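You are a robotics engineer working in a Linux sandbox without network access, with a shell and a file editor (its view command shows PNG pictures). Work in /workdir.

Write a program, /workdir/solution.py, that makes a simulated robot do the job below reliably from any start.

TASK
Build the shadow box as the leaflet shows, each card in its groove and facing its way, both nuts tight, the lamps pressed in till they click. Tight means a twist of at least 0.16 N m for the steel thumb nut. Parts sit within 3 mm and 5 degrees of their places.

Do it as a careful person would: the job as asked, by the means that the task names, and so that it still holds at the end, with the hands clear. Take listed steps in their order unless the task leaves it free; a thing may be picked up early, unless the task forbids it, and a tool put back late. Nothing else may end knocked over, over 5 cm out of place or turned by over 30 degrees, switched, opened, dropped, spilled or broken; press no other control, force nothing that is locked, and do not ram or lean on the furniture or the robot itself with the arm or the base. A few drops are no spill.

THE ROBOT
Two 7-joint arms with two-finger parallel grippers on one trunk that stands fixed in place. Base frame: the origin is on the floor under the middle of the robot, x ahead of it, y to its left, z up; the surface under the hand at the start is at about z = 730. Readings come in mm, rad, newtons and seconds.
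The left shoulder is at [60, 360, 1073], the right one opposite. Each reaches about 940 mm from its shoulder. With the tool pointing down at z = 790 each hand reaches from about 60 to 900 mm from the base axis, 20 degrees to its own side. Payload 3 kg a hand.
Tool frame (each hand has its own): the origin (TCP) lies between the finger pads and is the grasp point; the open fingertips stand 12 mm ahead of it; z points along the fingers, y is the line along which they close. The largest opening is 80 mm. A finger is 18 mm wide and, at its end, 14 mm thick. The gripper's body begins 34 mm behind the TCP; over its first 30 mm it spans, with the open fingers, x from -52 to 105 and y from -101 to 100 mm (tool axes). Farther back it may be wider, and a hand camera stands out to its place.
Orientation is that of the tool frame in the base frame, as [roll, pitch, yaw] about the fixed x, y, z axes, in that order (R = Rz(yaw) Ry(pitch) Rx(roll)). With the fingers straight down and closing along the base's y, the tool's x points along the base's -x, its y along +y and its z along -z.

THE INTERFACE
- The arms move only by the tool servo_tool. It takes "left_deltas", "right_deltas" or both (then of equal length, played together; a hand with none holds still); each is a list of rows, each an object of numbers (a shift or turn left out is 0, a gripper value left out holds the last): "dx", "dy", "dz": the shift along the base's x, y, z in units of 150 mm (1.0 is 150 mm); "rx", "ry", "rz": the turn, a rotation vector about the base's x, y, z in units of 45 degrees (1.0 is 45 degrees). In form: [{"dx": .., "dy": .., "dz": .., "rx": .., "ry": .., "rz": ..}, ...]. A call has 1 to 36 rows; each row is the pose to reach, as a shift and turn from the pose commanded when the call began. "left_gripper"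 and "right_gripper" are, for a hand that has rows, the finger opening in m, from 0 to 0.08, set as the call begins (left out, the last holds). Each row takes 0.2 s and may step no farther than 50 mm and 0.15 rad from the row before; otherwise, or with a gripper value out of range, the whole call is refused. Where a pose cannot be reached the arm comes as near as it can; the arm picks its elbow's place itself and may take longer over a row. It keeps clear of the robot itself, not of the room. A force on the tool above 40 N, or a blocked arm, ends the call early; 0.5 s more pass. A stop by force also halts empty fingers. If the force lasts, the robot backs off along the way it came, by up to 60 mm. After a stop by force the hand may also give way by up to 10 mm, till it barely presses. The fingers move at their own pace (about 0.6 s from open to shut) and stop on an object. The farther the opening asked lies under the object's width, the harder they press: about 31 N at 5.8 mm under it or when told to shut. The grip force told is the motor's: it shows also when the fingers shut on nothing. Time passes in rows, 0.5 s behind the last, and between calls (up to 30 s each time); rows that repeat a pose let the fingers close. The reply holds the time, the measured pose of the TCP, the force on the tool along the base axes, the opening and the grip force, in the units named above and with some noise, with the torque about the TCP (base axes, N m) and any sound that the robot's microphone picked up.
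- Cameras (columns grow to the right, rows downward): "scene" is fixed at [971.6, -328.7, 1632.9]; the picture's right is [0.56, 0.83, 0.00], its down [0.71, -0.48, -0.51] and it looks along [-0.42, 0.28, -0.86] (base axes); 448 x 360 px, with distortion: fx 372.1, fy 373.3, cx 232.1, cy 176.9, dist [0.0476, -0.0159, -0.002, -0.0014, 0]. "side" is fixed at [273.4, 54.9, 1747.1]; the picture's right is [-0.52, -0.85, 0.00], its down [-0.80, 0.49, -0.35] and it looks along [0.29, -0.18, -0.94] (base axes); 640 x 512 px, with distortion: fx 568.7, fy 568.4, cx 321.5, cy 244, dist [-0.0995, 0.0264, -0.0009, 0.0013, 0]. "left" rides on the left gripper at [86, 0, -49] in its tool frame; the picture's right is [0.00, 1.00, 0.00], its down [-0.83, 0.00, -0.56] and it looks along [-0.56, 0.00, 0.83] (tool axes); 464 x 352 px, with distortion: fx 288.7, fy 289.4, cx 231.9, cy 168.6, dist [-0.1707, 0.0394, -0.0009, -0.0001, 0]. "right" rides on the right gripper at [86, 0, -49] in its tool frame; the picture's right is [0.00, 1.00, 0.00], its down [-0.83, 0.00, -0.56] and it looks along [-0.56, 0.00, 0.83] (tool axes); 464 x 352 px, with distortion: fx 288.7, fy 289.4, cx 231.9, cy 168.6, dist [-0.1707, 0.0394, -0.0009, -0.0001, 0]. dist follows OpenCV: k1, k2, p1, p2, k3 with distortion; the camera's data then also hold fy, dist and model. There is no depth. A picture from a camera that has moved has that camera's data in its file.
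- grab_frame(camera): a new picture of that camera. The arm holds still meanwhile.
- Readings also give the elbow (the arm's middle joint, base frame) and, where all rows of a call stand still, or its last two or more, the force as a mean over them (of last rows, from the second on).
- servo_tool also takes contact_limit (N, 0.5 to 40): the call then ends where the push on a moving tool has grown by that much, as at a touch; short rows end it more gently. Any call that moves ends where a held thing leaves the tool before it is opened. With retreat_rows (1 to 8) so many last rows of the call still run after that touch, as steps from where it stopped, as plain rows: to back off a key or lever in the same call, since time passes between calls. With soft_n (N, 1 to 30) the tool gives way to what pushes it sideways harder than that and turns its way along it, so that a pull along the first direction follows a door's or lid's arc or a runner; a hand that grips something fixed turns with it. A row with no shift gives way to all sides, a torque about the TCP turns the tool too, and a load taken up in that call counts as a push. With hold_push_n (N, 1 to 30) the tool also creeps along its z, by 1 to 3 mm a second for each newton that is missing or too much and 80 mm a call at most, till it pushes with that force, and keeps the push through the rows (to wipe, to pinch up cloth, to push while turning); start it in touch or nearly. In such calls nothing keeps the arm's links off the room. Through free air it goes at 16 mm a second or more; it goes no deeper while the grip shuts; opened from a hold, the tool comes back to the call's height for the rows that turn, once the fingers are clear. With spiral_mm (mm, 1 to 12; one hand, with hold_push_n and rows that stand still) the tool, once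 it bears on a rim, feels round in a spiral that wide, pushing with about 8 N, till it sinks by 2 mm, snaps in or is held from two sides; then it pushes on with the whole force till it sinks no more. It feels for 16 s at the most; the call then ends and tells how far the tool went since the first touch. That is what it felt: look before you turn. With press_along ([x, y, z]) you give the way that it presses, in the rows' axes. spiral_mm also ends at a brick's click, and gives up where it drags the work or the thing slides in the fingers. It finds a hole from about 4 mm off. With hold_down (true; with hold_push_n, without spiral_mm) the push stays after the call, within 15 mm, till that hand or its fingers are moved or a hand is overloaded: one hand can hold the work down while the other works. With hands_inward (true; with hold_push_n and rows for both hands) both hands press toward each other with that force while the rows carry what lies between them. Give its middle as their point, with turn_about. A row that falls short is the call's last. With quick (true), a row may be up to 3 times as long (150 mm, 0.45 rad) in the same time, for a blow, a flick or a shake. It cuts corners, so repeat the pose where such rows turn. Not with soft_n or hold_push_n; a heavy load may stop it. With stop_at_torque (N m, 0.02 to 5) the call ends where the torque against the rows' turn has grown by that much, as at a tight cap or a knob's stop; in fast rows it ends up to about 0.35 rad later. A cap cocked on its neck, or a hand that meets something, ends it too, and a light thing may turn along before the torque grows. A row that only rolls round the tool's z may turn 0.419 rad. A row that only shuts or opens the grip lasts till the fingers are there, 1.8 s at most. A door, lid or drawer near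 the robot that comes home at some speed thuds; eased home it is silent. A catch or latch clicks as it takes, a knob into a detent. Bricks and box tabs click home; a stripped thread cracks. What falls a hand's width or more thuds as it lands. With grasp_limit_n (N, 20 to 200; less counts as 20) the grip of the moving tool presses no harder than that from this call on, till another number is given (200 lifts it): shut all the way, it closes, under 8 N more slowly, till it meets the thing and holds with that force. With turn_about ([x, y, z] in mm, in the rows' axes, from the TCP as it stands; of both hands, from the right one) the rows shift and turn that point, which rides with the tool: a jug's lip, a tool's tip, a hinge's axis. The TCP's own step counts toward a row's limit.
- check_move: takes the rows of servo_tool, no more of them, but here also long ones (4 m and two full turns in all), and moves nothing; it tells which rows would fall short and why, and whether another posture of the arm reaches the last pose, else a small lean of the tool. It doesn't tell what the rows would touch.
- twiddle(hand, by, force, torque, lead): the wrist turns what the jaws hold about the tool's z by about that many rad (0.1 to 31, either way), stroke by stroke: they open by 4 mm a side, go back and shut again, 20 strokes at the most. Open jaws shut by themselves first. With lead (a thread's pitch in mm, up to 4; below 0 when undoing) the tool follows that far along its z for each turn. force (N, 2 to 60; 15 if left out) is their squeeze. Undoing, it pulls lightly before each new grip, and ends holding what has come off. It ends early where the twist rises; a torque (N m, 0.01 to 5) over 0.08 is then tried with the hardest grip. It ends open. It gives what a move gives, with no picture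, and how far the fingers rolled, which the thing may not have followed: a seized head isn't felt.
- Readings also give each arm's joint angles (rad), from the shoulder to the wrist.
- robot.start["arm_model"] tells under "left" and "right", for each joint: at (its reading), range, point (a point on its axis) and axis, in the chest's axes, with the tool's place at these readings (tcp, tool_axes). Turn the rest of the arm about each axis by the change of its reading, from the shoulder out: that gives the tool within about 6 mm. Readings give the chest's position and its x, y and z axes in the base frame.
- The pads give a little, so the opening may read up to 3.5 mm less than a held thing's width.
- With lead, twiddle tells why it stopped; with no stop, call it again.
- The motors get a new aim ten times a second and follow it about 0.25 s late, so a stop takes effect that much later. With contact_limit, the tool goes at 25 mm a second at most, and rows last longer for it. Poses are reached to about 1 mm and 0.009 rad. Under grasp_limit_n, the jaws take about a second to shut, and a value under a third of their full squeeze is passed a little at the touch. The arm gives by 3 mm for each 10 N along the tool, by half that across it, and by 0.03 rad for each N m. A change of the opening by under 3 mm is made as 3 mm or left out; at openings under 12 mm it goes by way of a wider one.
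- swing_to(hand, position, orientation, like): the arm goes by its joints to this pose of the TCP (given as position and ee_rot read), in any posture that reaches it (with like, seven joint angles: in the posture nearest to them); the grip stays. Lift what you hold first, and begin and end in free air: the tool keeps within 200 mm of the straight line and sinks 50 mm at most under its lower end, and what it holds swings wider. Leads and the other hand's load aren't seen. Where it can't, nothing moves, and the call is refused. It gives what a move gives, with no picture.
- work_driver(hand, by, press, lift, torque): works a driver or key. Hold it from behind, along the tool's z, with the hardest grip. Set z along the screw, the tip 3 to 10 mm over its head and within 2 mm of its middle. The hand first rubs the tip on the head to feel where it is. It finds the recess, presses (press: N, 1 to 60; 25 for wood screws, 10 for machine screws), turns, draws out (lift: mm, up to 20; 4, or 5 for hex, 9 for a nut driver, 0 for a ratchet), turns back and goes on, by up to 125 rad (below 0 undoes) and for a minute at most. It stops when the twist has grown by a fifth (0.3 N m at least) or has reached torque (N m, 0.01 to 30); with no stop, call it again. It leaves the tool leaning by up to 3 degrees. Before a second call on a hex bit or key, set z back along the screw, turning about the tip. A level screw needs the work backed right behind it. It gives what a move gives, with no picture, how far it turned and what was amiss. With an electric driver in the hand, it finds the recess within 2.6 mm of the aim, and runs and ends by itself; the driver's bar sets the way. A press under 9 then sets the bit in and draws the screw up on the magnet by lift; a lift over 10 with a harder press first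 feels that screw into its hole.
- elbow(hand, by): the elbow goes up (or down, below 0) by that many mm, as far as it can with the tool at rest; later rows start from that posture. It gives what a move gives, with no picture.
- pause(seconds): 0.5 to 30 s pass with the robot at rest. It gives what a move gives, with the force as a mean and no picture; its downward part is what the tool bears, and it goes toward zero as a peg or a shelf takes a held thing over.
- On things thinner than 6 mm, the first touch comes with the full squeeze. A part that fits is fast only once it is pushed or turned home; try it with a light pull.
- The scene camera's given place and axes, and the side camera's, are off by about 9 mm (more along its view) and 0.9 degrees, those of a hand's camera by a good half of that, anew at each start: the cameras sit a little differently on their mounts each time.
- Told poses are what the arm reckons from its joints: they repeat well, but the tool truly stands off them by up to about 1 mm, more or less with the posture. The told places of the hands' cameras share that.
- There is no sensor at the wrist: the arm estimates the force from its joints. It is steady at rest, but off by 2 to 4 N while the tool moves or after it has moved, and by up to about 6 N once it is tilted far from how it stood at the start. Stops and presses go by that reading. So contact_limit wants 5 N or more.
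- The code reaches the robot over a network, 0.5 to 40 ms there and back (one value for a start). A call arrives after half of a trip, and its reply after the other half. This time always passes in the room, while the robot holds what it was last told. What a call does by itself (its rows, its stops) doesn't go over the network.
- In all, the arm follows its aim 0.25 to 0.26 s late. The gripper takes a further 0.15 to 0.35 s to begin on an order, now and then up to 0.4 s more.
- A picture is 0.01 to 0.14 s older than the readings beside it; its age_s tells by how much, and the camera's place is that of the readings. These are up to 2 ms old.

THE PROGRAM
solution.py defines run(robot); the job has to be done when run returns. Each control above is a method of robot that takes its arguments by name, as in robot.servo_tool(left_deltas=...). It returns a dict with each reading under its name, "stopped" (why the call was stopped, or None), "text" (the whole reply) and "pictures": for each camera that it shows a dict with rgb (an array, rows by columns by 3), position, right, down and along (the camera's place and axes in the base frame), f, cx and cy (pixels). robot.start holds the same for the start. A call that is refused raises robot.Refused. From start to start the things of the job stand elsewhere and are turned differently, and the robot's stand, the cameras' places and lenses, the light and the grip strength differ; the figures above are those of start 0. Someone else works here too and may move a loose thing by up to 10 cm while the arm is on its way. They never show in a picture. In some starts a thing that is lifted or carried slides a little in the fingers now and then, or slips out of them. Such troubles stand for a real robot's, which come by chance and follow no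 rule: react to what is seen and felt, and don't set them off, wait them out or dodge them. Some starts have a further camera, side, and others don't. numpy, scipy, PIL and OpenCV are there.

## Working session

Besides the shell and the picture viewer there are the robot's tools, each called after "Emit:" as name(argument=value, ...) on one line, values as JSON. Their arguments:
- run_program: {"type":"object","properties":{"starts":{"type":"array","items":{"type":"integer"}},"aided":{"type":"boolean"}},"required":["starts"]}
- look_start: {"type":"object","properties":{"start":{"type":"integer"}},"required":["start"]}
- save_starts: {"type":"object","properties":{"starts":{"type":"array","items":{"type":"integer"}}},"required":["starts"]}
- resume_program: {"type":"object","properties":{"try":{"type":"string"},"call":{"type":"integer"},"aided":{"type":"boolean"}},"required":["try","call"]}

Start 0 reads:
clock: 0.0
left_position: [628.9, 219.0, 1036.5]
left_ee_rot: [3.141, 0.0, 3.141]
left_contact_force: [0.0, 0.0, 0.0]
left_torque: [0.0, 0.0, 0.0]
left_width: 79.9
left_grip_force: 0.0
left_joint angles: [0.155, 0.147, 0.091, 1.974, -0.016, 1.021, 0.253]
left_elbow: [184.9, 333.0, 1373.9]
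right_position: [472.0, -264.5, 1114.6]
right_ee_rot: [3.141, 0.0, 3.142]
right_contact_force: [0.0, 0.0, 0.0]
right_torque: [0.0, 0.0, 0.0]
right_width: 79.9
right_grip_force: 0.0
right_joint angles: [0.099, -0.415, 0.113, 2.384, 0.051, 1.171, 0.185]
right_elbow: [7.1, -356.1, 1395.1]
chest position: [-0.1, 0.0, 1072.9]
chest axes: [[1.0, 0.0, 0.0], [0.0, 1.0, 0.0], [0.0, 0.0, 1.0]]
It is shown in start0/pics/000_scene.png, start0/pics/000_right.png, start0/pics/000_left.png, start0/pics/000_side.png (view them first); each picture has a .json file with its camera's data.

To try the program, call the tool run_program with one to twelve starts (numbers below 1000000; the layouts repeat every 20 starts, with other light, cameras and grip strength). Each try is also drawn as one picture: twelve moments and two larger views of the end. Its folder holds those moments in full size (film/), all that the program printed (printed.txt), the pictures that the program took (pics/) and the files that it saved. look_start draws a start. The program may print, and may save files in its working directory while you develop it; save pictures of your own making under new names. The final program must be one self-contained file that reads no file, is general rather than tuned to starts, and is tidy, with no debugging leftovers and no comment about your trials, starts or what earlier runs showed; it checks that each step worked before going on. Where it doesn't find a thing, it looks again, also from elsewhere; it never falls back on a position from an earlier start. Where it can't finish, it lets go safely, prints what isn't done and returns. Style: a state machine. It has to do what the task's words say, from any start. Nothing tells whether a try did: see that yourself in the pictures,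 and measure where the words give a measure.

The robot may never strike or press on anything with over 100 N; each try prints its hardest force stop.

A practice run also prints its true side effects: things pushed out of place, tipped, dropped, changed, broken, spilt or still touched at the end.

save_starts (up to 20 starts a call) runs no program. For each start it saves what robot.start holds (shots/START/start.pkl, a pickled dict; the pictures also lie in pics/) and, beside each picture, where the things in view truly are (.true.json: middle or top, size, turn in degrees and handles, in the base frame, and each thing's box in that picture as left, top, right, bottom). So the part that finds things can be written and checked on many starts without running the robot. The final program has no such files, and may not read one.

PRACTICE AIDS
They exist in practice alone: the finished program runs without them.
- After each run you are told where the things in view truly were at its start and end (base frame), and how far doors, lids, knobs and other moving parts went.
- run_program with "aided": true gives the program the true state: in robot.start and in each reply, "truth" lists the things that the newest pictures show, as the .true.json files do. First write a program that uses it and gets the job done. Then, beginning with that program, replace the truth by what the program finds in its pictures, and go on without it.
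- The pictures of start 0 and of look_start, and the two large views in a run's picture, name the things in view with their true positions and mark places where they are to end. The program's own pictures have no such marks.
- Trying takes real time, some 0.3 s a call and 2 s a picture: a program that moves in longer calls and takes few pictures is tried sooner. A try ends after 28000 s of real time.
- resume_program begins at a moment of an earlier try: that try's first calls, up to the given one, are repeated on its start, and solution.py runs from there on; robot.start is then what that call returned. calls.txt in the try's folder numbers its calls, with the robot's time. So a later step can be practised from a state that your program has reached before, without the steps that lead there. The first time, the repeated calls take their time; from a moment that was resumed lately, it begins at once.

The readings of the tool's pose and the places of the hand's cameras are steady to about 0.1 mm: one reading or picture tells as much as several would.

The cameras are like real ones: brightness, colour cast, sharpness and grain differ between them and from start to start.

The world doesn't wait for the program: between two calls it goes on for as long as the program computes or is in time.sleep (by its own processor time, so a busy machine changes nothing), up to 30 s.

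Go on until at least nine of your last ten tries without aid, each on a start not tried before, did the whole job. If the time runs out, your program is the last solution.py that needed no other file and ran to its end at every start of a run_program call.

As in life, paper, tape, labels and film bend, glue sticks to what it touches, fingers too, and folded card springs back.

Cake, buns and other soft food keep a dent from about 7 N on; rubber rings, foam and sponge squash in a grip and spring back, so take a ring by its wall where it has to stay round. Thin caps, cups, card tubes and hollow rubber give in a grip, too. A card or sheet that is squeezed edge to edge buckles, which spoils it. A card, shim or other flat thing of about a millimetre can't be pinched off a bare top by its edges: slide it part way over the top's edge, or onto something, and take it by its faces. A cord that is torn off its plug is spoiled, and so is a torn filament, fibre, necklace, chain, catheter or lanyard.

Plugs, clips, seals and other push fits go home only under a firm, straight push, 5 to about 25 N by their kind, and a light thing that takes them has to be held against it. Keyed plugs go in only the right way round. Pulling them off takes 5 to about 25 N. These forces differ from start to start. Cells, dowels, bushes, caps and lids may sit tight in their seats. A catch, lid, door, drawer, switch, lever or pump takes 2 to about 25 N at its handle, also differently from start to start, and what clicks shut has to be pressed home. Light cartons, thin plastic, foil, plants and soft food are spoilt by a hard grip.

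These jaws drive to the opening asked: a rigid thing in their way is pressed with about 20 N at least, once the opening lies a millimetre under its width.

```bash
cd /workdir; ls -laR . | head -60; cat start0/pics/*.json; nproc; free -g; python3 -V
```

```text
.:
total 16
drwxr-xr-x  4 agent agent 4096 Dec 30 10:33 .
drwxr-xr-x 22 root  root  4096 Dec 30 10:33 ..
drwxr-xr-x  2 agent agent 4096 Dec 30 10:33 pics
drwxr-xr-x  3 agent agent 4096 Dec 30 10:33 start0

./pics:
total 8
drwxr-xr-x 2 agent agent 4096 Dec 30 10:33 .
drwxr-xr-x 4 agent agent 4096 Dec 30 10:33 ..

./start0:
total 12
drwxr-xr-x 3 agent agent 4096 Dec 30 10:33 .
drwxr-xr-x 4 agent agent 4096 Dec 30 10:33 ..
drwxr-xr-x 2 agent agent 4096 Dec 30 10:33 pics

./start0/pics:
total 1188
drwxr-xr-x 2 agent agent   4096 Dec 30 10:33 .
drwxr-xr-x 3 agent agent   4096 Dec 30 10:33 ..
-rw-r--r-- 1 agent agent    272 Jan  1  1970 000_left.json
-rw-r--r-- 1 agent agent 232886 Jan  1  1970 000_left.png
-rw-r--r-- 1 agent agent    275 Jan  1  1970 000_right.json
-rw-r--r-- 1 agent agent 256512 Jan  1  1970 000_right.png
-rw-r--r-- 1 agent agent    274 Jan  1  1970 000_scene.json
-rw-r--r-- 1 agent agent 281789 Jan  1  1970 000_scene.png
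-rw-r--r-- 1 agent agent    274 Jan  1  1970 000_side.json
-rw-r--r-- 1 agent agent 415589 Jan  1  1970 000_side.png
{"position": [542.6, 218.1, 1085.4], "right": [0.0007, 1.0, -0.0017], "down": [0.827, 0.0005, 0.5622], "along": [0.5622, -0.0017, -0.827], "f": 288.7, "cx": 231.9, "cy": 168.6, "fy": 289.4, "dist": [-0.1707, 0.0394, -0.0009, -0.0001, 0], "model": "radial", "age_s": 0.084}{"position": [385.5, -265.5, 1163.6], "right": [0.0003, 1.0, -0.0016], "down": [0.8273, 0.0006, 0.5619], "along": [0.5619, -0.0014, -0.8273], "f": 288.7, "cx": 231.9, "cy": 168.6, "fy": 289.4, "dist": [-0.1707, 0.0394, -0.0009, -0.0001, 0], "model": "radial", "age_s": 0.081}{"position": [971.6, -328.7, 1632.9], "right": [0.558, 0.8298, 0.0], "down": [0.7149, -0.4808, -0.5077], "along": [-0.4213, 0.2833, -0.8615], "f": 372.1, "cx": 232.1, "cy": 176.9, "fy": 373.3, "dist": [0.0476, -0.0159, -0.002, -0.0014, 0], "model": "radial", "age_s": 0.069}{"position": [273.4, 54.9, 1747.1], "right": [-0.5239, -0.8518, 0.0], "down": [-0.7993, 0.4915, -0.3458], "along": [0.2946, -0.1812, -0.9383], "f": 568.7, "cx": 321.5, "cy": 244.0, "fy": 568.4, "dist": [-0.0995, 0.0264, -0.0009, 0.0013, 0], "model": "radial", "age_s": 0.07}2
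               total        used        free      shared  buff/cache   available
Mem:               3           0           3           0           0           3
Swap:              0           0           0
Python 3.13.15
```

View /workdir/start0/pics/000_scene.png

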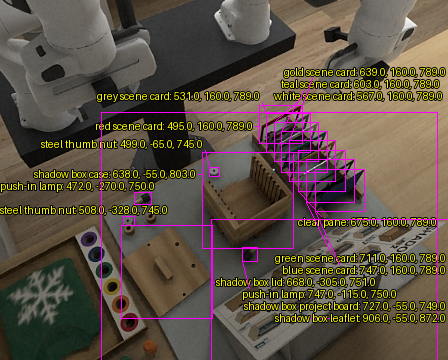

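View /workdir/start0/pics/000_side.png

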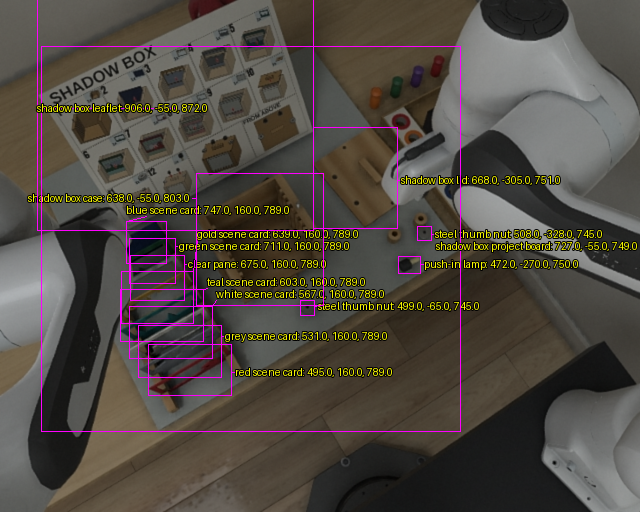

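View /workdir/start0/pics/000_left.png

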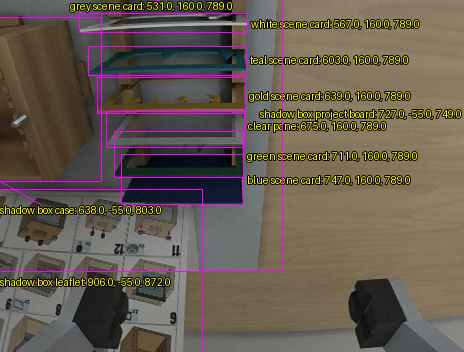

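View /workdir/start0/pics/000_right.png

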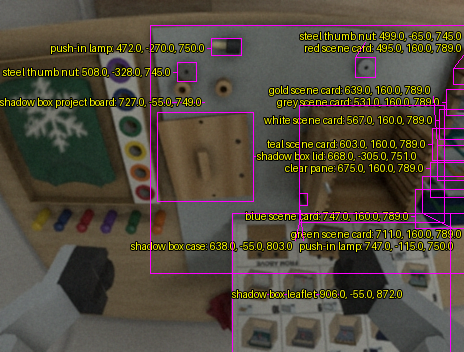

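Emit:
save_starts(starts=[0,1,2,3,4,5,6,7,8,9,10,11,12,13,14,15,16,17,18,19])

```text
shots/0: start.pkl, pics/000_scene.true.json, pics/000_right.true.json, pics/000_left.true.json, pics/000_side.true.json
shots/1: start.pkl, pics/000_scene.true.json, pics/000_right.true.json, pics/000_left.true.json, pics/000_side.true.json
shots/2: start.pkl, pics/000_scene.true.json, pics/000_right.true.json, pics/000_left.true.json, pics/000_side.true.json
shots/3: start.pkl, pics/000_scene.true.json, pics/000_right.true.json, pics/000_left.true.json, pics/000_side.true.json
shots/4: start.pkl, pics/000_scene.true.json, pics/000_right.true.json, pics/000_left.true.json, pics/000_side.true.json
shots/5: start.pkl, pics/000_scene.true.json, pics/000_right.true.json, pics/000_left.true.json, pics/000_side.true.json
shots/6: start.pkl, pics/000_scene.true.json, pics/000_right.true.json, pics/000_left.true.json, pics/000_side.true.json
shots/7: start.pkl, pics/000_scene.true.json, pics/000_right.true.json, pics/000_left.true.json, pics/000_side.true.json
shots/8: start.pkl, pics/000_scene.true.json, pics/000_right.true.json, pics/000_left.true.json, pics/000_side.true.json
shots/9: start.pkl, pics/000_scene.true.json, pics/000_right.true.json, pics/000_left.true.json, pics/000_side.true.json
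shots/10: start.pkl, pics/000_scene.true.json, pics/000_right.true.json, pics/000_left.true.json, pics/000_side.true.json
shots/11: start.pkl, pics/000_scene.true.json, pics/000_right.true.json, pics/000_left.true.json, pics/000_side.true.json
shots/12: start.pkl, pics/000_scene.true.json, pics/000_right.true.json, pics/000_left.true.json, pics/000_side.true.json
shots/13: start.pkl, pics/000_scene.true.json, pics/000_right.true.json, pics/000_left.true.json, pics/000_side.true.json
shots/14: start.pkl, pics/000_scene.true.json, pics/000_right.true.json, pics/000_left.true.json, pics/000_side.true.json
shots/15: start.pkl, pics/000_scene.true.json, pics/000_right.true.json, pics/000_left.true.json, pics/000_side.true.json
shots/16: start.pkl, pics/000_scene.true.json, pics/000_right.true.json, pics/000_left.true.json, pics/000_side.true.json
shots/17: start.pkl, pics/000_scene.true.json, pics/000_right.true.json, pics/000_left.true.json, pics/000_side.true.json
shots/18: start.pkl, pics/000_scene.true.json, pics/000_right.true.json, pics/000_left.true.json, pics/000_side.true.json
shots/19: start.pkl, pics/000_scene.true.json, pics/000_right.true.json, pics/000_left.true.json, pics/000_side.true.json
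```

```bash
cd /workdir; ls -R shots/0 shots/1; cat shots/0/pics/000_side.true.json; echo; python3 -c "
import pickle
s=pickle.load(open('shots/0/start.pkl','rb'))
for k,v in s.items():
    if k=='pictures':
        for c,p in v.items(): print(c,{a:(b if a!='rgb' else b.shape) for a,b in p.items()})
    else: print(k,v)
"; pip list 2>/dev/null
```

```text
shots/0:
pics
start.pkl

shots/0/pics:
000_left.json
000_left.png
000_left.true.json
000_right.json
000_right.png
000_right.true.json
000_scene.json
000_scene.png
000_scene.true.json
000_side.json
000_side.png
000_side.true.json

shots/1:
pics
start.pkl

shots/1/pics:
000_left.json
000_left.png
000_left.true.json
000_right.json
000_right.png
000_right.true.json
000_scene.json
000_scene.png
000_scene.true.json
000_side.json
000_side.png
000_side.true.json
{"time_s": 0.0, "things": [{"name": "clear pane", "centre": [675.0, 160.0, 789.0], "size": [136.0, 2.0, 100.0], "yaw": -90.0, "tilt": 0, "foot_top_z": [739.0, 839.0], "box": [130, 255, 184, 300]}, {"name": "white scene card", "centre": [567.0, 160.0, 789.0], "size": [136.0, 2.0, 100.0], "yaw": -90.0, "tilt": 0, "foot_top_z": [739.0, 839.0], "box": [129, 306, 212, 358]}, {"name": "red scene card", "centre": [495.0, 160.0, 789.0], "size": [136.0, 2.0, 100.0], "yaw": -90.0, "tilt": 0, "foot_top_z": [739.0, 839.0], "box": [148, 344, 231, 395]}, {"name": "green scene card", "centre": [711.0, 160.0, 789.0], "size": [136.0, 2.0, 100.0], "yaw": -90.0, "tilt": 0, "foot_top_z": [739.0, 839.0], "box": [129, 238, 175, 283]}, {"name": "teal scene card", "centre": [603.0, 160.0, 789.0], "size": [136.0, 2.0, 100.0], "yaw": -90.0, "tilt": 0, "foot_top_z": [739.0, 839.0], "box": [120, 289, 203, 341]}, {"name": "grey scene card", "centre": [531.0, 160.0, 789.0], "size": [136.0, 2.0, 100.0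], "yaw": -90.0, "tilt": 0, "foot_top_z": [739.0, 839.0], "box": [138, 325, 221, 377]}, {"name": "gold scene card", "centre": [639.0, 160.0, 789.0], "size": [136.0, 2.0, 100.0], "yaw": -90.0, "tilt": 0, "foot_top_z": [739.0, 839.0], "box": [121, 271, 193, 323]}, {"name": "blue scene card", "centre": [747.0, 160.0, 789.0], "size": [136.0, 2.0, 100.0], "yaw": -90.0, "tilt": 0, "foot_top_z": [739.0, 839.0], "box": [126, 221, 166, 263]}, {"name": "shadow box lid", "centre": [668.0, -305.0, 751.0], "size": [168.0, 146.0, 24.0], "yaw": 5.0, "tilt": 0, "foot_top_z": [739.0, 763.0], "box": [313, 127, 397, 228]}, {"name": "steel thumb nut", "centre": [508.0, -328.0, 745.0], "size": [25.0, 25.0, 13.0], "yaw": -26.0, "tilt": 0, "foot_top_z": [739.0, 752.0], "box": [417, 226, 431, 240]}, {"name": "push-in lamp", "centre": [747.0, -115.0, 750.0], "size": [22.0, 22.0, 40.0], "yaw": 135.0, "tilt": 90, "foot_top_z": [739.0, 761.0]}, {"name": "steel thumb nut", "centre": [499.0, -65.0, 745.0], "size": [25.0, 25.0, 13.0], "yaw": -123.0, "tilt": 0, "foot_top_z": [739.0, 752.0], "box": [300, 300, 314, 315]}, {"name": "push-in lamp", "centre": [472.0, -270.0, 750.0], "size": [22.0, 22.0, 40.0], "yaw": -122.0, "tilt": 90, "foot_top_z": [739.0, 761.0], "box": [398, 256, 420, 273]}, {"name": "shadow box case", "centre": [638.0, -55.0, 803.0], "size": [168.0, 146.0, 129.0], "yaw": -90.0, "tilt": 0, "foot_top_z": [739.0, 868.0], "box": [196, 173, 323, 305]}, {"name": "shadow box project board", "centre": [727.0, -55.0, 749.0], "size": [640.0, 560.0, 39.0], "yaw": -90.0, "tilt": 0, "foot_top_z": [730.0, 769.0], "box": [41, 46, 460, 431]}, {"name": "shadow box leaflet", "centre": [906.0, -55.0, 872.0], "size": [420.0, 193.0, 265.0], "yaw": -90.0, "tilt": 0, "foot_top_z": [739.0, 1004.0], "box": [37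, -13, 313, 230]}]}
stopped None
text clock: 0.0
left_position: [628.9, 219.0, 1036.5]
left_ee_rot: [3.141, 0.0, 3.141]
left_contact_force: [0.0, 0.0, 0.0]
left_torque: [0.0, 0.0, 0.0]
left_width: 79.9
left_grip_force: 0.0
left_joint angles: [0.155, 0.147, 0.091, 1.974, -0.016, 1.021, 0.253]
left_elbow: [184.9, 333.0, 1373.9]
right_position: [472.0, -264.5, 1114.6]
right_ee_rot: [3.141, 0.0, 3.142]
right_contact_force: [0.0, 0.0, 0.0]
right_torque: [0.0, 0.0, 0.0]
right_width: 79.9
right_grip_force: 0.0
right_joint angles: [0.099, -0.415, 0.113, 2.384, 0.051, 1.171, 0.185]
right_elbow: [7.1, -356.1, 1395.1]
chest position: [-0.1, 0.0, 1072.9]
chest axes: [[1.0, 0.0, 0.0], [0.0, 1.0, 0.0], [0.0, 0.0, 1.0]]
clock 0.0
left_position [628.9, 219.0, 1036.5]
left_ee_rot [3.141, 0.0, 3.141]
left_contact_force [0.0, 0.0, 0.0]
left_torque [0.0, 0.0, 0.0]
left_width 79.9
left_grip_force 0.0
left_joint angles [0.155, 0.147, 0.091, 1.974, -0.016, 1.021, 0.253]
left_elbow [184.9, 333.0, 1373.9]
right_position [472.0, -264.5, 1114.6]
right_ee_rot [3.141, 0.0, 3.142]
right_contact_force [0.0, 0.0, 0.0]
right_torque [0.0, 0.0, 0.0]
right_width 79.9
right_grip_force 0.0
right_joint angles [0.099, -0.415, 0.113, 2.384, 0.051, 1.171, 0.185]
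right_elbow [7.1, -356.1, 1395.1]
chest position [-0.1, 0.0, 1072.9]
chest axes [[1.0, 0.0, 0.0], [0.0, 1.0, 0.0], [0.0, 0.0, 1.0]]
scene {'position': array([ 971.6, -328.7, 1632.9]), 'right': array([0.558 , 0.8298, 0.    ]), 'down': array([ 0.7149, -0.4808, -0.5077]), 'along': array([-0.4213,  0.2833, -0.8615]), 'f': 372.1, 'cx': 232.1, 'cy': 176.9, 'fy': 373.3, 'dist': array([ 0.0476, -0.0159, -0.002 , -0.0014,  0.    ]), 'model': 'radial', 'age_s': 0.069, 'rgb': (360, 448, 3)}
right {'position': array([ 385.5, -265.5, 1163.6]), 'right': array([ 3.0e-04,  1.0e+00, -1.6e-03]), 'down': array([8.273e-01, 6.000e-04, 5.619e-01]), 'along': array([ 0.5619, -0.0014, -0.8273]), 'f': 288.7, 'cx': 231.9, 'cy': 168.6, 'fy': 289.4, 'dist': array([-1.707e-01,  3.940e-02, -9.000e-04, -1.000e-04,  0.000e+00]), 'model': 'radial', 'age_s': 0.081, 'rgb': (352, 464, 3)}
left {'position': array([ 542.6,  218.1, 1085.4]), 'right': array([ 7.0e-04,  1.0e+00, -1.7e-03]), 'down': array([8.270e-01, 5.000e-04, 5.622e-01]), 'along': array([ 0.5622, -0.0017, -0.827 ]), 'f': 288.7, 'cx': 231.9, 'cy': 168.6, 'fy': 289.4, 'dist': array([-1.707e-01,  3.940e-02, -9.000e-04, -1.000e-04,  0.000e+00]), 'model': 'radial', 'age_s': 0.084, 'rgb': (352, 464, 3)}
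side {'position': array([ 273.4,   54.9, 1747.1]), 'right': array([-0.5239, -0.8518,  0.    ]), 'down': array([-0.7993,  0.4915, -0.3458]), 'along': array([ 0.2946, -0.1812, -0.9383]), 'f': 568.7, 'cx': 321.5, 'cy': 244.0, 'fy': 568.4, 'dist': array([-0.0995,  0.0264, -0.0009,  0.0013,  0.    ]), 'model': 'radial', 'age_s': 0.07, 'rgb': (512, 640, 3)}
arm_model {'left': {'at': [0.15551, 0.14696, 0.09111, 1.97362, -0.01553, 1.02119, 0.2536], 'range': [[-2.86234, 2.86234], [-1.72788, 1.72788], [-2.86234, 2.86234], [0.10472, 3.03687], [-2.86234, 2.86234], [-0.57596, 3.12414], [-3.64774, 2.07694]], 'point': [[60.0, 360.0, 0.0], [60.0, 360.0, 0.0], [105.7, 352.8, 312.6], [184.9, 332.8, 300.6], [543.9, 241.0, 170.5], [543.9, 241.0, 170.5], [629.1, 218.9, 63.5]], 'axis': [[0.0, 0.0, -1.0], [0.1549, 0.9879, 0.0], [-0.1447, 0.0227, -0.9892], [0.2432, 0.9699, -0.0133], [-0.8256, 0.2142, 0.522], [0.2511, 0.968, -0.0001], [-0.0003, 0.0002, 1.0]], 'slides': [False, False, False, False, False, False, False], 'tcp': [629.1, 218.9, -36.5], 'tool_axes': [[-1.0, 0.0002, -0.0003], [0.0002, 1.0, -0.0002], [0.0003, -0.0002, -1.0]]}, 'right': {'at': [0.10018, -0.41469, 0.11432, 2.3836, 0.04992, 1.17112, 0.18535], 'range': [[-2.86234, 2.86234], [-1.72788, 1.72788], [-2.86234, 2.86234], [0.10472, 3.03687], [-2.86234, 2.86234], [-0.57596, 3.12414], [-3.64774, 2.07694]], 'point': [[60.0, -360.0, 0.0], [60.0, -360.0, 0.0], [-66.7, -372.7, 289.2], [7.0, -355.9, 322.2], [385.4, -280.7, 248.6], [385.4, -280.7, 248.6], [471.9, -264.5, 141.6]], 'axis': [[0.0, 0.0, 1.0], [-0.0999, 0.995, 0.0], [-0.4009, -0.0403, 0.9152], [-0.2032, 0.9781, -0.046], [0.9053, 0.1697, -0.3894], [-0.1843, 0.9829, 0.0], [-0.0003, -0.0001, -1.0]], 'slides': [False, False, False, False, False, False, False], 'tcp': [471.9, -264.5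, 41.6], 'tool_axes': [[-1.0, -0.0001, 0.0003], [-0.0001, 1.0, -0.0001], [-0.0003, -0.0001, -1.0]]}}
```

```bash
cd /workdir; mkdir -p tmp; cat > tmp/mont.py <<'E'
import pickle,numpy as np,cv2,json,glob
ims=[]
for i in range(20):
    s=pickle.load(open(f'shots/{i}/start.pkl','rb'))
    im=s['pictures']['scene']['rgb'].copy()
    cv2.putText(im,f"{i} {list(s['pictures'])}",(5,15),0,0.45,(255,255,0),1)
    ims.append(im)
    print(i,im.shape,s['left_position'],s['right_position'],s['chest position'],s['chest axes'])
for k in range(2):
    sub=[cv2.resize(x,(448,360)) for x in ims[k*10:k*10+10]]+[np.zeros((360,448,3),np.uint8)]*2
    m=np.vstack([np.hstack(sub[r*4:r*4+4]) for r in range(3)])
    cv2.imwrite(f'tmp/mont{k}.png',m[:,:,::-1])
for i in range(20):
    th={}
    allt=[]
    for f in glob.glob(f'shots/{i}/pics/*.true.json'):
        for t in json.load(open(f))['things']:
            key=(t['name'],tuple(t['centre']))
            if key not in th: th[key]=t
    print('---',i)
    for k in sorted(th): 
        t=th[k]; print('  ',t['name'],t['centre'],t['size'] if 'card' not in t['name'] else '',t['yaw'],t['tilt'] or '')
E
python3 tmp/mont.py > tmp/layouts.txt; head -120 tmp/layouts.txt
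```

```text
0 (360, 448, 3) [628.9, 219.0, 1036.5] [472.0, -264.5, 1114.6] [-0.1, 0.0, 1072.9] [[1.0, 0.0, 0.0], [0.0, 1.0, 0.0], [0.0, 0.0, 1.0]]
1 (360, 448, 3) [656.0, 180.6, 1051.6] [519.3, -277.3, 1069.8] [0.1, 0.1, 1073.0] [[1.0, 0.0004, 0.0], [-0.0004, 1.0, 0.0], [0.0, 0.0, 1.0]]
2 (360, 448, 3) [614.3, 274.2, 1017.8] [514.3, -149.5, 1061.4] [-0.1, -0.0, 1073.2] [[1.0, 0.0, 0.0], [0.0, 1.0, 0.0], [0.0, 0.0, 1.0]]
3 (360, 448, 3) [604.9, 218.1, 1063.6] [532.9, -209.1, 1063.9] [0.0, 0.1, 1072.9] [[1.0, 0.0, 0.0], [0.0, 1.0, 0.0], [0.0, 0.0, 1.0]]
4 (360, 448, 3) [457.3, 297.0, 1045.8] [585.7, -239.9, 1047.5] [-0.0, 0.1, 1073.0] [[1.0, 0.0004, 0.0], [-0.0004, 1.0, 0.0], [0.0, 0.0, 1.0]]
5 (360, 448, 3) [541.7, 347.5, 1026.6] [585.8, -133.4, 1027.9] [-0.1, 0.1, 1072.8] [[1.0, 0.0004, 0.0], [-0.0004, 1.0, 0.0], [0.0, 0.0, 1.0]]
6 (360, 448, 3) [499.6, 238.3, 1119.1] [501.6, -173.9, 1048.0] [-0.1, -0.2, 1073.1] [[1.0, 0.0, 0.0], [0.0, 1.0, 0.0], [0.0, 0.0, 1.0]]
7 (360, 448, 3) [528.2, 375.5, 1101.5] [598.8, -102.4, 1054.8] [0.1, 0.1, 1073.0] [[1.0, 0.0004, 0.0], [-0.0004, 1.0, 0.0], [0.0, 0.0, 1.0]]
8 (360, 448, 3) [490.3, 416.9, 1094.8] [667.7, -42.1, 1032.9] [0.0, 0.1, 1073.1] [[1.0, 0.0, 0.0], [0.0, 1.0, 0.0], [0.0, 0.0, 1.0]]
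9 (360, 448, 3) [529.8, 336.6, 1033.1] [524.8, -110.7, 1056.8] [0.1, 0.2, 1072.9] [[1.0, 0.0, 0.0], [0.0, 1.0, 0.0], [0.0, 0.0, 1.0]]
10 (360, 448, 3) [476.1, 299.1, 1033.7] [498.6, -177.4, 1065.2] [0.0, -0.3, 1073.1] [[1.0, 0.0004, 0.0], [-0.0004, 1.0, 0.0], [0.0, 0.0, 1.0]]
11 (360, 448, 3) [549.0, 137.8, 1120.0] [571.6, -232.3, 1093.7] [0.0, 0.0, 1073.1] [[1.0, 0.0004, 0.0], [-0.0004, 1.0, 0.0], [0.0, 0.0, 1.0]]
12 (360, 448, 3) [572.5, 345.4, 1030.2] [618.9, -133.2, 1117.7] [-0.0, -0.0, 1073.0] [[1.0, 0.0, 0.0], [0.0, 1.0, 0.0], [0.0, 0.0, 1.0]]
13 (360, 448, 3) [482.2, 251.3, 1110.9] [578.3, -163.6, 1107.0] [0.1, -0.0, 1072.9] [[1.0, 0.0, 0.0], [0.0, 1.0, 0.0], [0.0, 0.0, 1.0]]
14 (360, 448, 3) [547.0, 240.4, 1037.6] [643.6, -229.1, 1015.0] [0.0, -0.1, 1072.9] [[1.0, 0.0004, 0.0], [-0.0004, 1.0, 0.0], [0.0, 0.0, 1.0]]
15 (360, 448, 3) [465.5, 345.2, 1020.3] [690.8, -47.9, 1033.6] [-0.0, -0.1, 1073.2] [[1.0, 0.0004, 0.0], [-0.0004, 1.0, 0.0], [0.0, 0.0, 1.0]]
16 (360, 448, 3) [495.4, 323.4, 1117.8] [625.5, -170.3, 1016.5] [0.1, -0.0, 1073.1] [[1.0, 0.0004, 0.0], [-0.0004, 1.0, 0.0], [0.0, 0.0, 1.0]]
17 (360, 448, 3) [517.3, 266.2, 1029.8] [658.3, -204.1, 1066.4] [0.1, -0.1, 1072.9] [[1.0, 0.0004, 0.0], [-0.0004, 1.0, 0.0], [0.0, 0.0, 1.0]]
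18 (360, 448, 3) [543.0, 292.0, 1048.2] [651.7, -197.0, 1031.1] [0.1, 0.0, 1073.0] [[1.0, 0.0004, 0.0], [-0.0004, 1.0, 0.0], [0.0, 0.0, 1.0]]
19 (360, 448, 3) [485.1, 299.2, 1082.3] [479.6, -71.6, 1041.1] [-0.0, 0.1, 1073.0] [[1.0, 0.0004, 0.0], [-0.0004, 1.0, 0.0], [0.0, 0.0, 1.0]]
--- 0
   blue scene card [747.0, 160.0, 789.0]  -90.0 
   clear pane [675.0, 160.0, 789.0] [136.0, 2.0, 100.0] -90.0 
   gold scene card [639.0, 160.0, 789.0]  -90.0 
   green scene card [711.0, 160.0, 789.0]  -90.0 
   grey scene card [531.0, 160.0, 789.0]  -90.0 
   push-in lamp [472.0, -270.0, 750.0] [22.0, 22.0, 40.0] -122.0 90
   push-in lamp [747.0, -115.0, 750.0] [22.0, 22.0, 40.0] 135.0 90
   red scene card [495.0, 160.0, 789.0]  -90.0 
   shadow box case [638.0, -55.0, 803.0] [168.0, 146.0, 129.0] -90.0 
   shadow box leaflet [906.0, -55.0, 872.0] [420.0, 193.0, 265.0] -90.0 
   shadow box lid [668.0, -305.0, 751.0] [168.0, 146.0, 24.0] 5.0 
   shadow box project board [727.0, -55.0, 749.0] [640.0, 560.0, 39.0] -90.0 
   steel thumb nut [499.0, -65.0, 745.0] [25.0, 25.0, 13.0] -123.0 
   steel thumb nut [508.0, -328.0, 745.0] [25.0, 25.0, 13.0] -26.0 
   teal scene card [603.0, 160.0, 789.0]  -90.0 
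   white scene card [567.0, 160.0, 789.0]  -90.0 
--- 1
   blue scene card [597.0, 160.0, 789.0]  -90.0 
   clear pane [525.0, 160.0, 789.0] [136.0, 2.0, 100.0] -90.0 
   gold scene card [489.0, 160.0, 789.0]  -90.0 
   green scene card [561.0, 160.0, 789.0]  -90.0 
   grey scene card [381.0, 160.0, 789.0]  -90.0 
   orange peg stamp [654.0, -412.0, 758.0] [22.0, 22.0, 56.0] -90.0 
   push-in lamp [367.0, -302.0, 750.0] [22.0, 22.0, 40.0] -24.0 90
   push-in lamp [369.0, -158.0, 750.0] [22.0, 22.0, 40.0] -9.0 90
   red scene card [345.0, 160.0, 789.0]  -90.0 
   shadow box case [488.0, -55.0, 803.0] [168.0, 146.0, 129.0] -90.0 
   shadow box leaflet [756.0, -55.0, 872.0] [420.0, 193.0, 265.0] -90.0 
   shadow box lid [548.0, -270.0, 751.0] [168.0, 146.0, 24.0] -90.0 
   steel thumb nut [324.0, -285.0, 745.0] [25.0, 25.0, 13.0] -98.0 
   steel thumb nut [379.0, -59.0, 745.0] [25.0, 25.0, 13.0] 3.0 
   teal scene card [453.0, 160.0, 789.0]  -90.0 
   white scene card [417.0, 160.0, 789.0]  -90.0 
--- 2
   blue scene card [547.0, 210.0, 789.0]  -90.0 
   clear pane [475.0, 210.0, 789.0] [136.0, 2.0, 100.0] -90.0 
   gold scene card [439.0, 210.0, 789.0]  -90.0 
   green scene card [511.0, 210.0, 789.0]  -90.0 
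   grey scene card [331.0, 210.0, 789.0]  -90.0 
   push-in lamp [283.0, -290.0, 750.0] [22.0, 22.0, 40.0] -139.0 90
   push-in lamp [355.0, -266.0, 750.0] [22.0, 22.0, 40.0] 134.0 90
   red scene card [295.0, 210.0, 789.0]  -90.0 
   shadow box case [438.0, -5.0, 803.0] [168.0, 146.0, 129.0] -90.0 
   shadow box leaflet [706.0, -5.0, 872.0] [420.0, 193.0, 265.0] -90.0 
   shadow box lid [498.0, -220.0, 751.0] [168.0, 146.0, 24.0] -90.0 
   shadow box project board [527.0, -5.0, 749.0] [640.0, 560.0, 39.0] -90.0 
   steel thumb nut [268.0, 63.0, 745.0] [25.0, 25.0, 13.0] 30.0 
   steel thumb nut [274.0, -210.0, 745.0] [25.0, 25.0, 13.0] 167.0 
   teal scene card [403.0, 210.0, 789.0]  -90.0 
   white scene card [367.0, 210.0, 789.0]  -90.0 
--- 3
   blue scene card [647.0, 160.0, 789.0]  -90.0 
   clear pane [575.0, 160.0, 789.0] [136.0, 2.0, 100.0] -90.0 
   gold scene card [539.0, 160.0, 789.0]  -90.0 
   green scene card [611.0, 160.0, 789.0]  -90.0 
   grey scene card [431.0, 160.0, 789.0]  -90.0 
   push-in lamp [470.0, -336.0, 750.0] [22.0, 22.0, 40.0] 100.0 90
   push-in lamp [485.0, -299.0, 750.0] [22.0, 22.0, 40.0] -15.0 90
   red scene card [395.0, 160.0, 789.0]  -90.0 
   shadow box case [538.0, -55.0, 803.0] [168.0, 146.0, 129.0] -90.0 
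   shadow box leaflet [806.0, -55.0, 872.0] [420.0, 193.0, 265.0] -90.0 
   shadow box lid [598.0, -270.0, 751.0] [168.0, 146.0, 24.0] -90.0 
   shadow box project board [627.0, -55.0, 749.0] [640.0, 560.0, 39.0] -90.0 
   steel thumb nut [369.0, -213.0, 745.0] [25.0, 25.0, 13.0] 142.0 
   steel thumb nut [379.0, -99.0, 745.0] [25.0, 25.0, 13.0] -11.0 
   teal scene card [503.0, 160.0, 789.0]  -90.0 
   white scene card [467.0, 160.0, 789.0]  -90.0 
--- 4
   blue scene card [647.0, 210.0, 789.0]  -90.0 
   clear pane [575.0, 210.0, 789.0] [136.0, 2.0, 100.0] -90.0 
   gold scene card [539.0, 210.0, 789.0]  -90.0 
   green peg stamp [704.0, -415.0, 758.0] [22.0, 22.0, 56.0] -90.0 
   green scene card [611.0, 210.0, 789.0]  -90.0 
   grey scene card [431.0, 210.0, 789.0]  -90.0 
   orange peg stamp [704.0, -362.0, 758.0] [22.0, 22.0, 56.0] -90.0 
   push-in lamp [369.0, -261.0, 750.0] [22.0, 22.0, 40.0] 129.0 90
   push-in lamp [437.0, 4.0, 750.0] [22.0, 22.0, 40.0] 88.0 90
   red scene card [395.0, 210.0, 789.0]  -90.0 
   shadow box case [538.0, -5.0, 803.0] [168.0, 146.0, 129.0] -90.0 
   shadow box lid [598.0, -220.0, 751.0] [168.0, 146.0, 24.0] -90.0 
   steel thumb nut [414.0, -45.0, 745.0] [25.0, 25.0, 13.0] 57.0 
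   steel thumb nut [489.0, -191.0, 745.0] [25.0, 25.0, 13.0] -130.0 
   teal scene card [503.0, 210.0, 789.0]  -90.0 
   white scene card [467.0, 210.0, 789.0]  -90.0 
--- 5
   blue scene card [647.0, 260.0, 789.0]  -90.0 
   clear pane [575.0, 260.0, 789.0] [136.0, 2.0, 100.0] -90.0 
   gold scene card [539.0, 260.0, 789.0]  -90.0 
   green scene card [611.0, 260.0, 789.0]  -90.0 
   grey scene card [431.0, 260.0, 789.0]  -90.0 
   orange peg stamp [704.0, -312.0, 758.0] [22.0, 22.0, 56.0] -90.0 
   push-in lamp [470.0, -95.0, 750.0] [22.0, 22.0, 40.0] -18.0 90
   push-in lamp [683.0, 2.0, 750.0] [22.0, 22.0, 40.0] 31.0 90
   red scene card [395.0, 260.0, 789.0]  -90.0 
   shadow box case [538.0, 45.0, 803.0] [168.0, 146.0, 129.0] -90.0 
   shadow box leaflet [806.0, 45.0, 872.0] [420.0, 193.0, 265.0] -90.0 
   shadow box lid [598.0, -170.0, 751.0] [168.0, 146.0, 24.0] -90.0 
   steel thumb nut [368.0, -159.0, 745.0] [25.0, 25.0, 13.0] -46.0 
   steel thumb nut [407.0, -56.0, 745.0] [25.0, 25.0, 13.0] 66.0 
```

View /workdir/tmp/mont0.png

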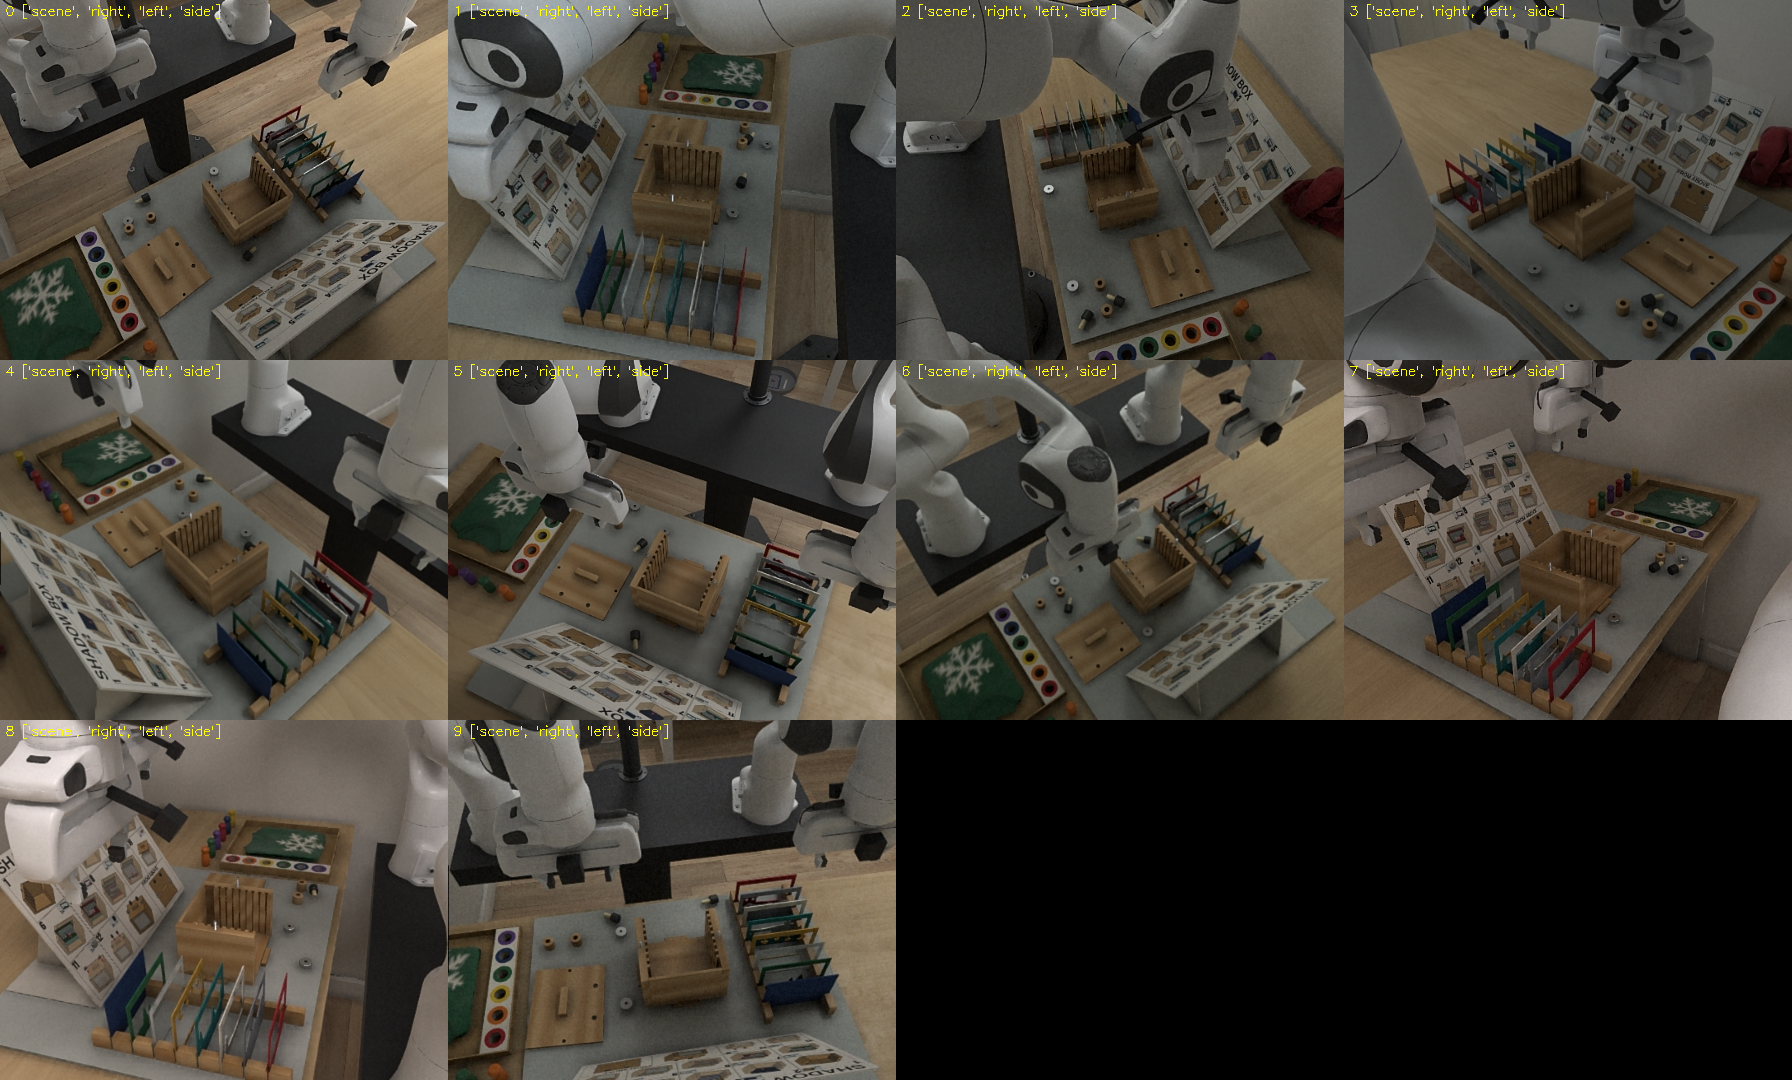

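```bash
cd /workdir; cat > tmp/lay.py <<'E'
import json,glob,numpy as np,pickle
for i in range(20):
    th={}
    for f in glob.glob(f'shots/{i}/pics/*.true.json'):
        for t in json.load(open(f))['things']:
            th[(t['name'],tuple(t['centre']))]=t
    L=list(th.values())
    c=[t for t in L if 'case' in t['name']][0]; C=np.array(c['centre'])
    s=f"{i:2d} case{c['centre'][:2]} y{c['yaw']} "
    cards=sorted([t for t in L if 'card' in t['name'] or 'pane' in t['name']],key=lambda t:t['centre'][0])
    s+=' '.join(t['name'][:3]+('' if t['yaw']==-90 else '*') for t in cards)+f" c0{(np.array(cards[0]['centre'])-C)[:2]}"
    for t in L:
        if 'lid' in t['name']: s+=f" lid{(np.array(t['centre'])-C)[:2]} {t['yaw']}"
    for n in('nut','lamp'):
        for t in L:
            if n in t['name']: s+=f" {n}{(np.array(t['centre'])-C)[:2]}"+(f"{t['yaw']}" if n=='lamp' else '')
    p=pickle.load(open(f'shots/{i}/start.pkl','rb'))
    print(s.replace('.0','').replace('.',''), len(p['pictures']))
E
python3 tmp/lay.py
python3 - <<'E'
import pickle,cv2,numpy as np
s=pickle.load(open('/workdir/shots/0/start.pkl','rb'))
im=s['pictures']['side']['rgb'][0:240,30:330]
cv2.imwrite('/workdir/tmp/a.png',cv2.resize(im,None,fx=4,fy=4,interpolation=cv2.INTER_CUBIC)[:,:,::-1])
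E
```

```text
 0 case[638, -55] y-90 red gre whi tea gol cle gre blu c0[-143  215] lid[  30 -250] 5 nut[-130 -273] nut[-139  -10] lamp[109 -60]135 lamp[-166 -215]-122 4
 1 case[488, -55] y-90 red gre whi tea gol cle gre blu c0[-143  215] lid[  60 -215] -90 nut[-164 -230] nut[-109   -4] lamp[-119 -103]-9 lamp[-121 -247]-24 4
 2 case[438, -5] y-90 red gre whi tea gol cle gre blu c0[-143  215] lid[  60 -215] -90 nut[-164 -205] nut[-170   68] lamp[-155 -285]-139 lamp[ -83 -261]134 4
 3 case[538, -55] y-90 red gre whi tea gol cle gre blu c0[-143  215] lid[  60 -215] -90 nut[-169 -158] nut[-159  -44] lamp[ -53 -244]-15 lamp[ -68 -281]100 4
 4 case[538, -5] y-90 red gre whi tea gol cle gre blu c0[-143  215] lid[  60 -215] -90 nut[-124  -40] nut[ -49 -186] lamp[-101    9]88 lamp[-169 -256]129 4
 5 case[538, 45] y-90 red gre whi tea gol cle gre blu c0[-143  215] lid[  60 -215] -90 nut[-131 -101] nut[-170 -204] lamp[145 -43]31 lamp[ -68 -140]-18 4
 6 case[488, -5] y-90 red gre whi tea gol cle gre blu c0[-143  215] lid[  60 -215] -90 nut[-142 -215] nut[ 117 -101] lamp[-108   57]-137 lamp[ -60 -222]134 4
 7 case[538, -5] y-90 red gre whi tea gol cle gre blu c0[-143  215] lid[  60 -215] -90 nut[-118   30] nut[-151 -252] lamp[-113 -188]-106 lamp[-154 -201]-113 4
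 8 case[438, 95] y-90 red gre whi tea gol cle gre blu c0[-143  215] lid[  60 -215] -90 nut[-107 -104] nut[-158    4] lamp[ -44 -132]-59 lamp[-138 -261]102 4
 9 case[538, 45] y-90 red gre whi tea gol cle gre blu c0[-143  215] lid[  42 -239] -4 nut[-113 -120] nut[  63 -121] lamp[-169   94]-78 lamp[-158 -139]-119 4
10 case[488, -55] y-90 red gre whi tea gol cle gre blu c0[-143  215] lid[  57 -232] 97 nut[-110  -84] nut[ -55 -115] lamp[ -72 -186]110 lamp[-135   21]-154 4
11 case[488, -105] y-90 red gre whi tea gol cle gre blu c0[-143  215] lid[  60 -215] -90 nut[131 -53] nut[-117   83] lamp[-161 -195]-87 lamp[ -64 -188]175 4
12 case[538, -5] y-90 red gre whi tea gol cle gre blu c0[-143  215] lid[  60 -215] -90 nut[ -46 -221] nut[-110 -138] lamp[-164  -86]138 lamp[-169  -30]-170 4
13 case[538, -5] y-90 red gre whi tea gol cle gre blu c0[-143  215] lid[  60 -215] -90 nut[-166 -203] nut[133  95] lamp[ -75 -226]-105 lamp[105 -58]70 4
14 case[488, -55] y-90 red gre whi tea gol cle gre blu c0[-143  215] lid[  57 -243] 91 nut[ -59 -135] nut[-169  -35] lamp[-102  -56]61 lamp[ -45 -294]97 4
15 case[588, 95] y-90 red gre whi tea gol cle gre blu c0[-143  215] lid[  60 -215] -90 nut[-165 -128] nut[107 -31] lamp[ -45 -267]168 lamp[-165    4]-112 4
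16 case[488, -55] y-90 red gre whi tea gol cle gre blu c0[-143  215] lid[  60 -215] -90 nut[-131   36] nut[135 -58] lamp[ -90 -264]147 lamp[-158  -30]52 4
17 case[488, -5] y-90 red gre whi tea gol cle gre blu c0[-143  215] lid[  -1 -237] -171 nut[-117  -81] nut[140 -42] lamp[-167 -218]161 lamp[-172  -65]130 4
18 case[488, -55] y-90 red gre whi tea gol cle gre blu c0[-143  215] lid[  60 -215] -90 nut[-98 -82] nut[103 -60] lamp[-166  -16]2 lamp[-140 -137]-90 4
19 case[588, -5] y-90 red gre whi tea gol cle gre blu c0[-143  215] lid[  60 -215] -90 nut[-171   28] nut[-142 -285] lamp[-141 -165]-118 lamp[-124  -51]65 4
```

View /workdir/tmp/a.png

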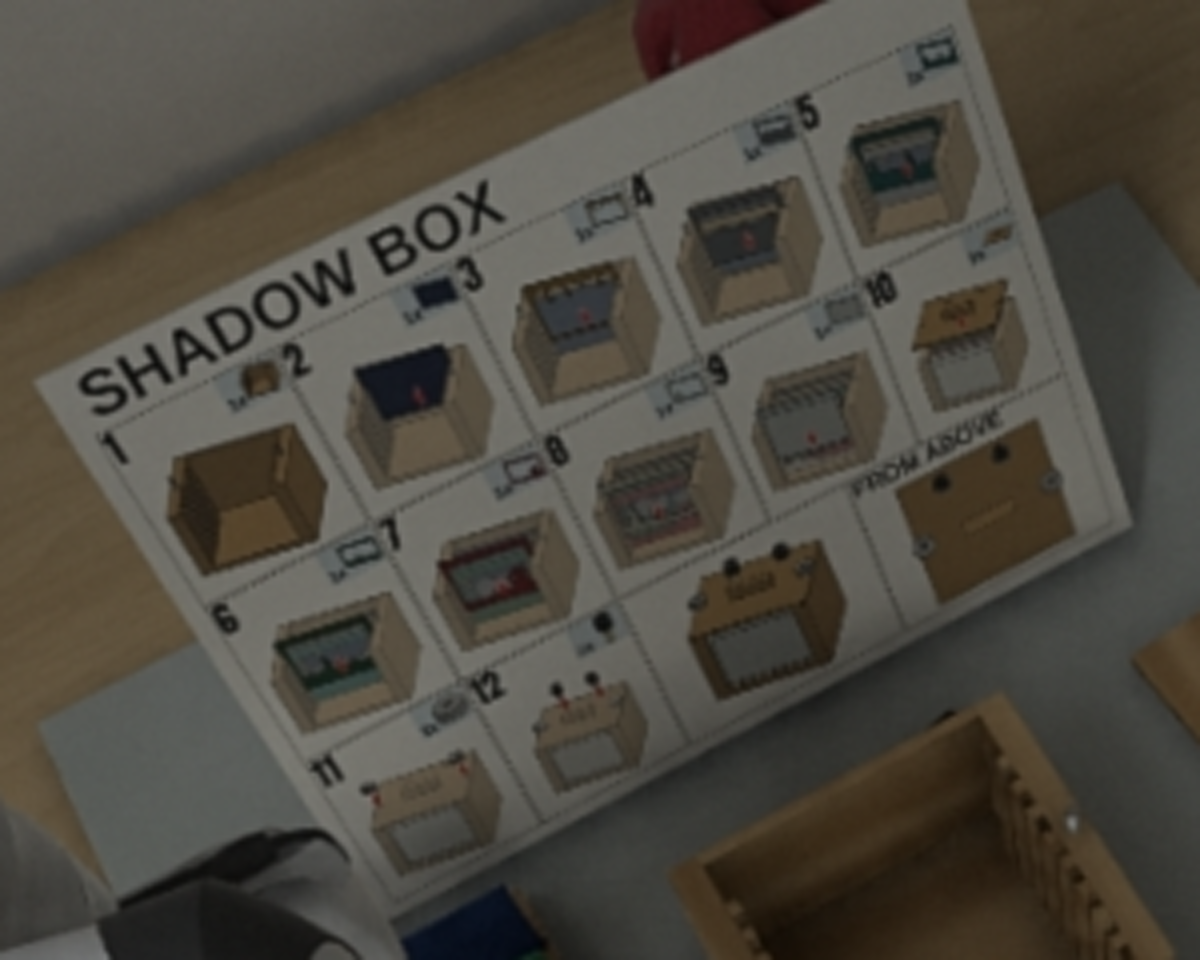

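Emit:
look_start(start=9)

```text
clock: 0.0
left_position: [529.8, 336.6, 1033.1]
left_ee_rot: [3.14, -0.002, -3.138]
left_contact_force: [0.0, 0.0, 0.0]
left_torque: [0.0, 0.0, 0.0]
left_width: 80.1
left_grip_force: 0.2
left_joint angles: [0.021, -0.183, 0.028, 2.381, 0.005, 0.946, 0.049]
left_elbow: [83.0, 357.0, 1399.0]
right_position: [524.8, -110.7, 1056.8]
right_ee_rot: [3.142, 0.0, 3.141]
right_contact_force: [0.0, 0.0, 0.0]
right_torque: [0.0, 0.0, 0.0]
right_width: 80.1
right_grip_force: 0.0
right_joint angles: [0.372, -0.045, 0.119, 2.161, 0.007, 1.026, 0.487]
right_elbow: [118.9, -326.0, 1392.0]
chest position: [0.1, 0.2, 1072.9]
chest axes: [[1.0, 0.0, 0.0], [0.0, 1.0, 0.0], [0.0, 0.0, 1.0]]
pictures: runs/002_start9/pics/000_scene.png, runs/002_start9/pics/000_right.png, runs/002_start9/pics/000_left.png, runs/002_start9/pics/000_side.png
```

```bash
cd /workdir; ls runs; python3 - <<'E'
import cv2,numpy as np
a=[cv2.imread(f'runs/002_start9/pics/000_{c}.png') for c in ('scene','side','left','right')]
a=[cv2.resize(x,(900,700),interpolation=cv2.INTER_CUBIC) for x in a]
cv2.imwrite('tmp/a.png',np.vstack([np.hstack(a[:2]),np.hstack(a[2:])]))
E
```

```text
002_start9
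```

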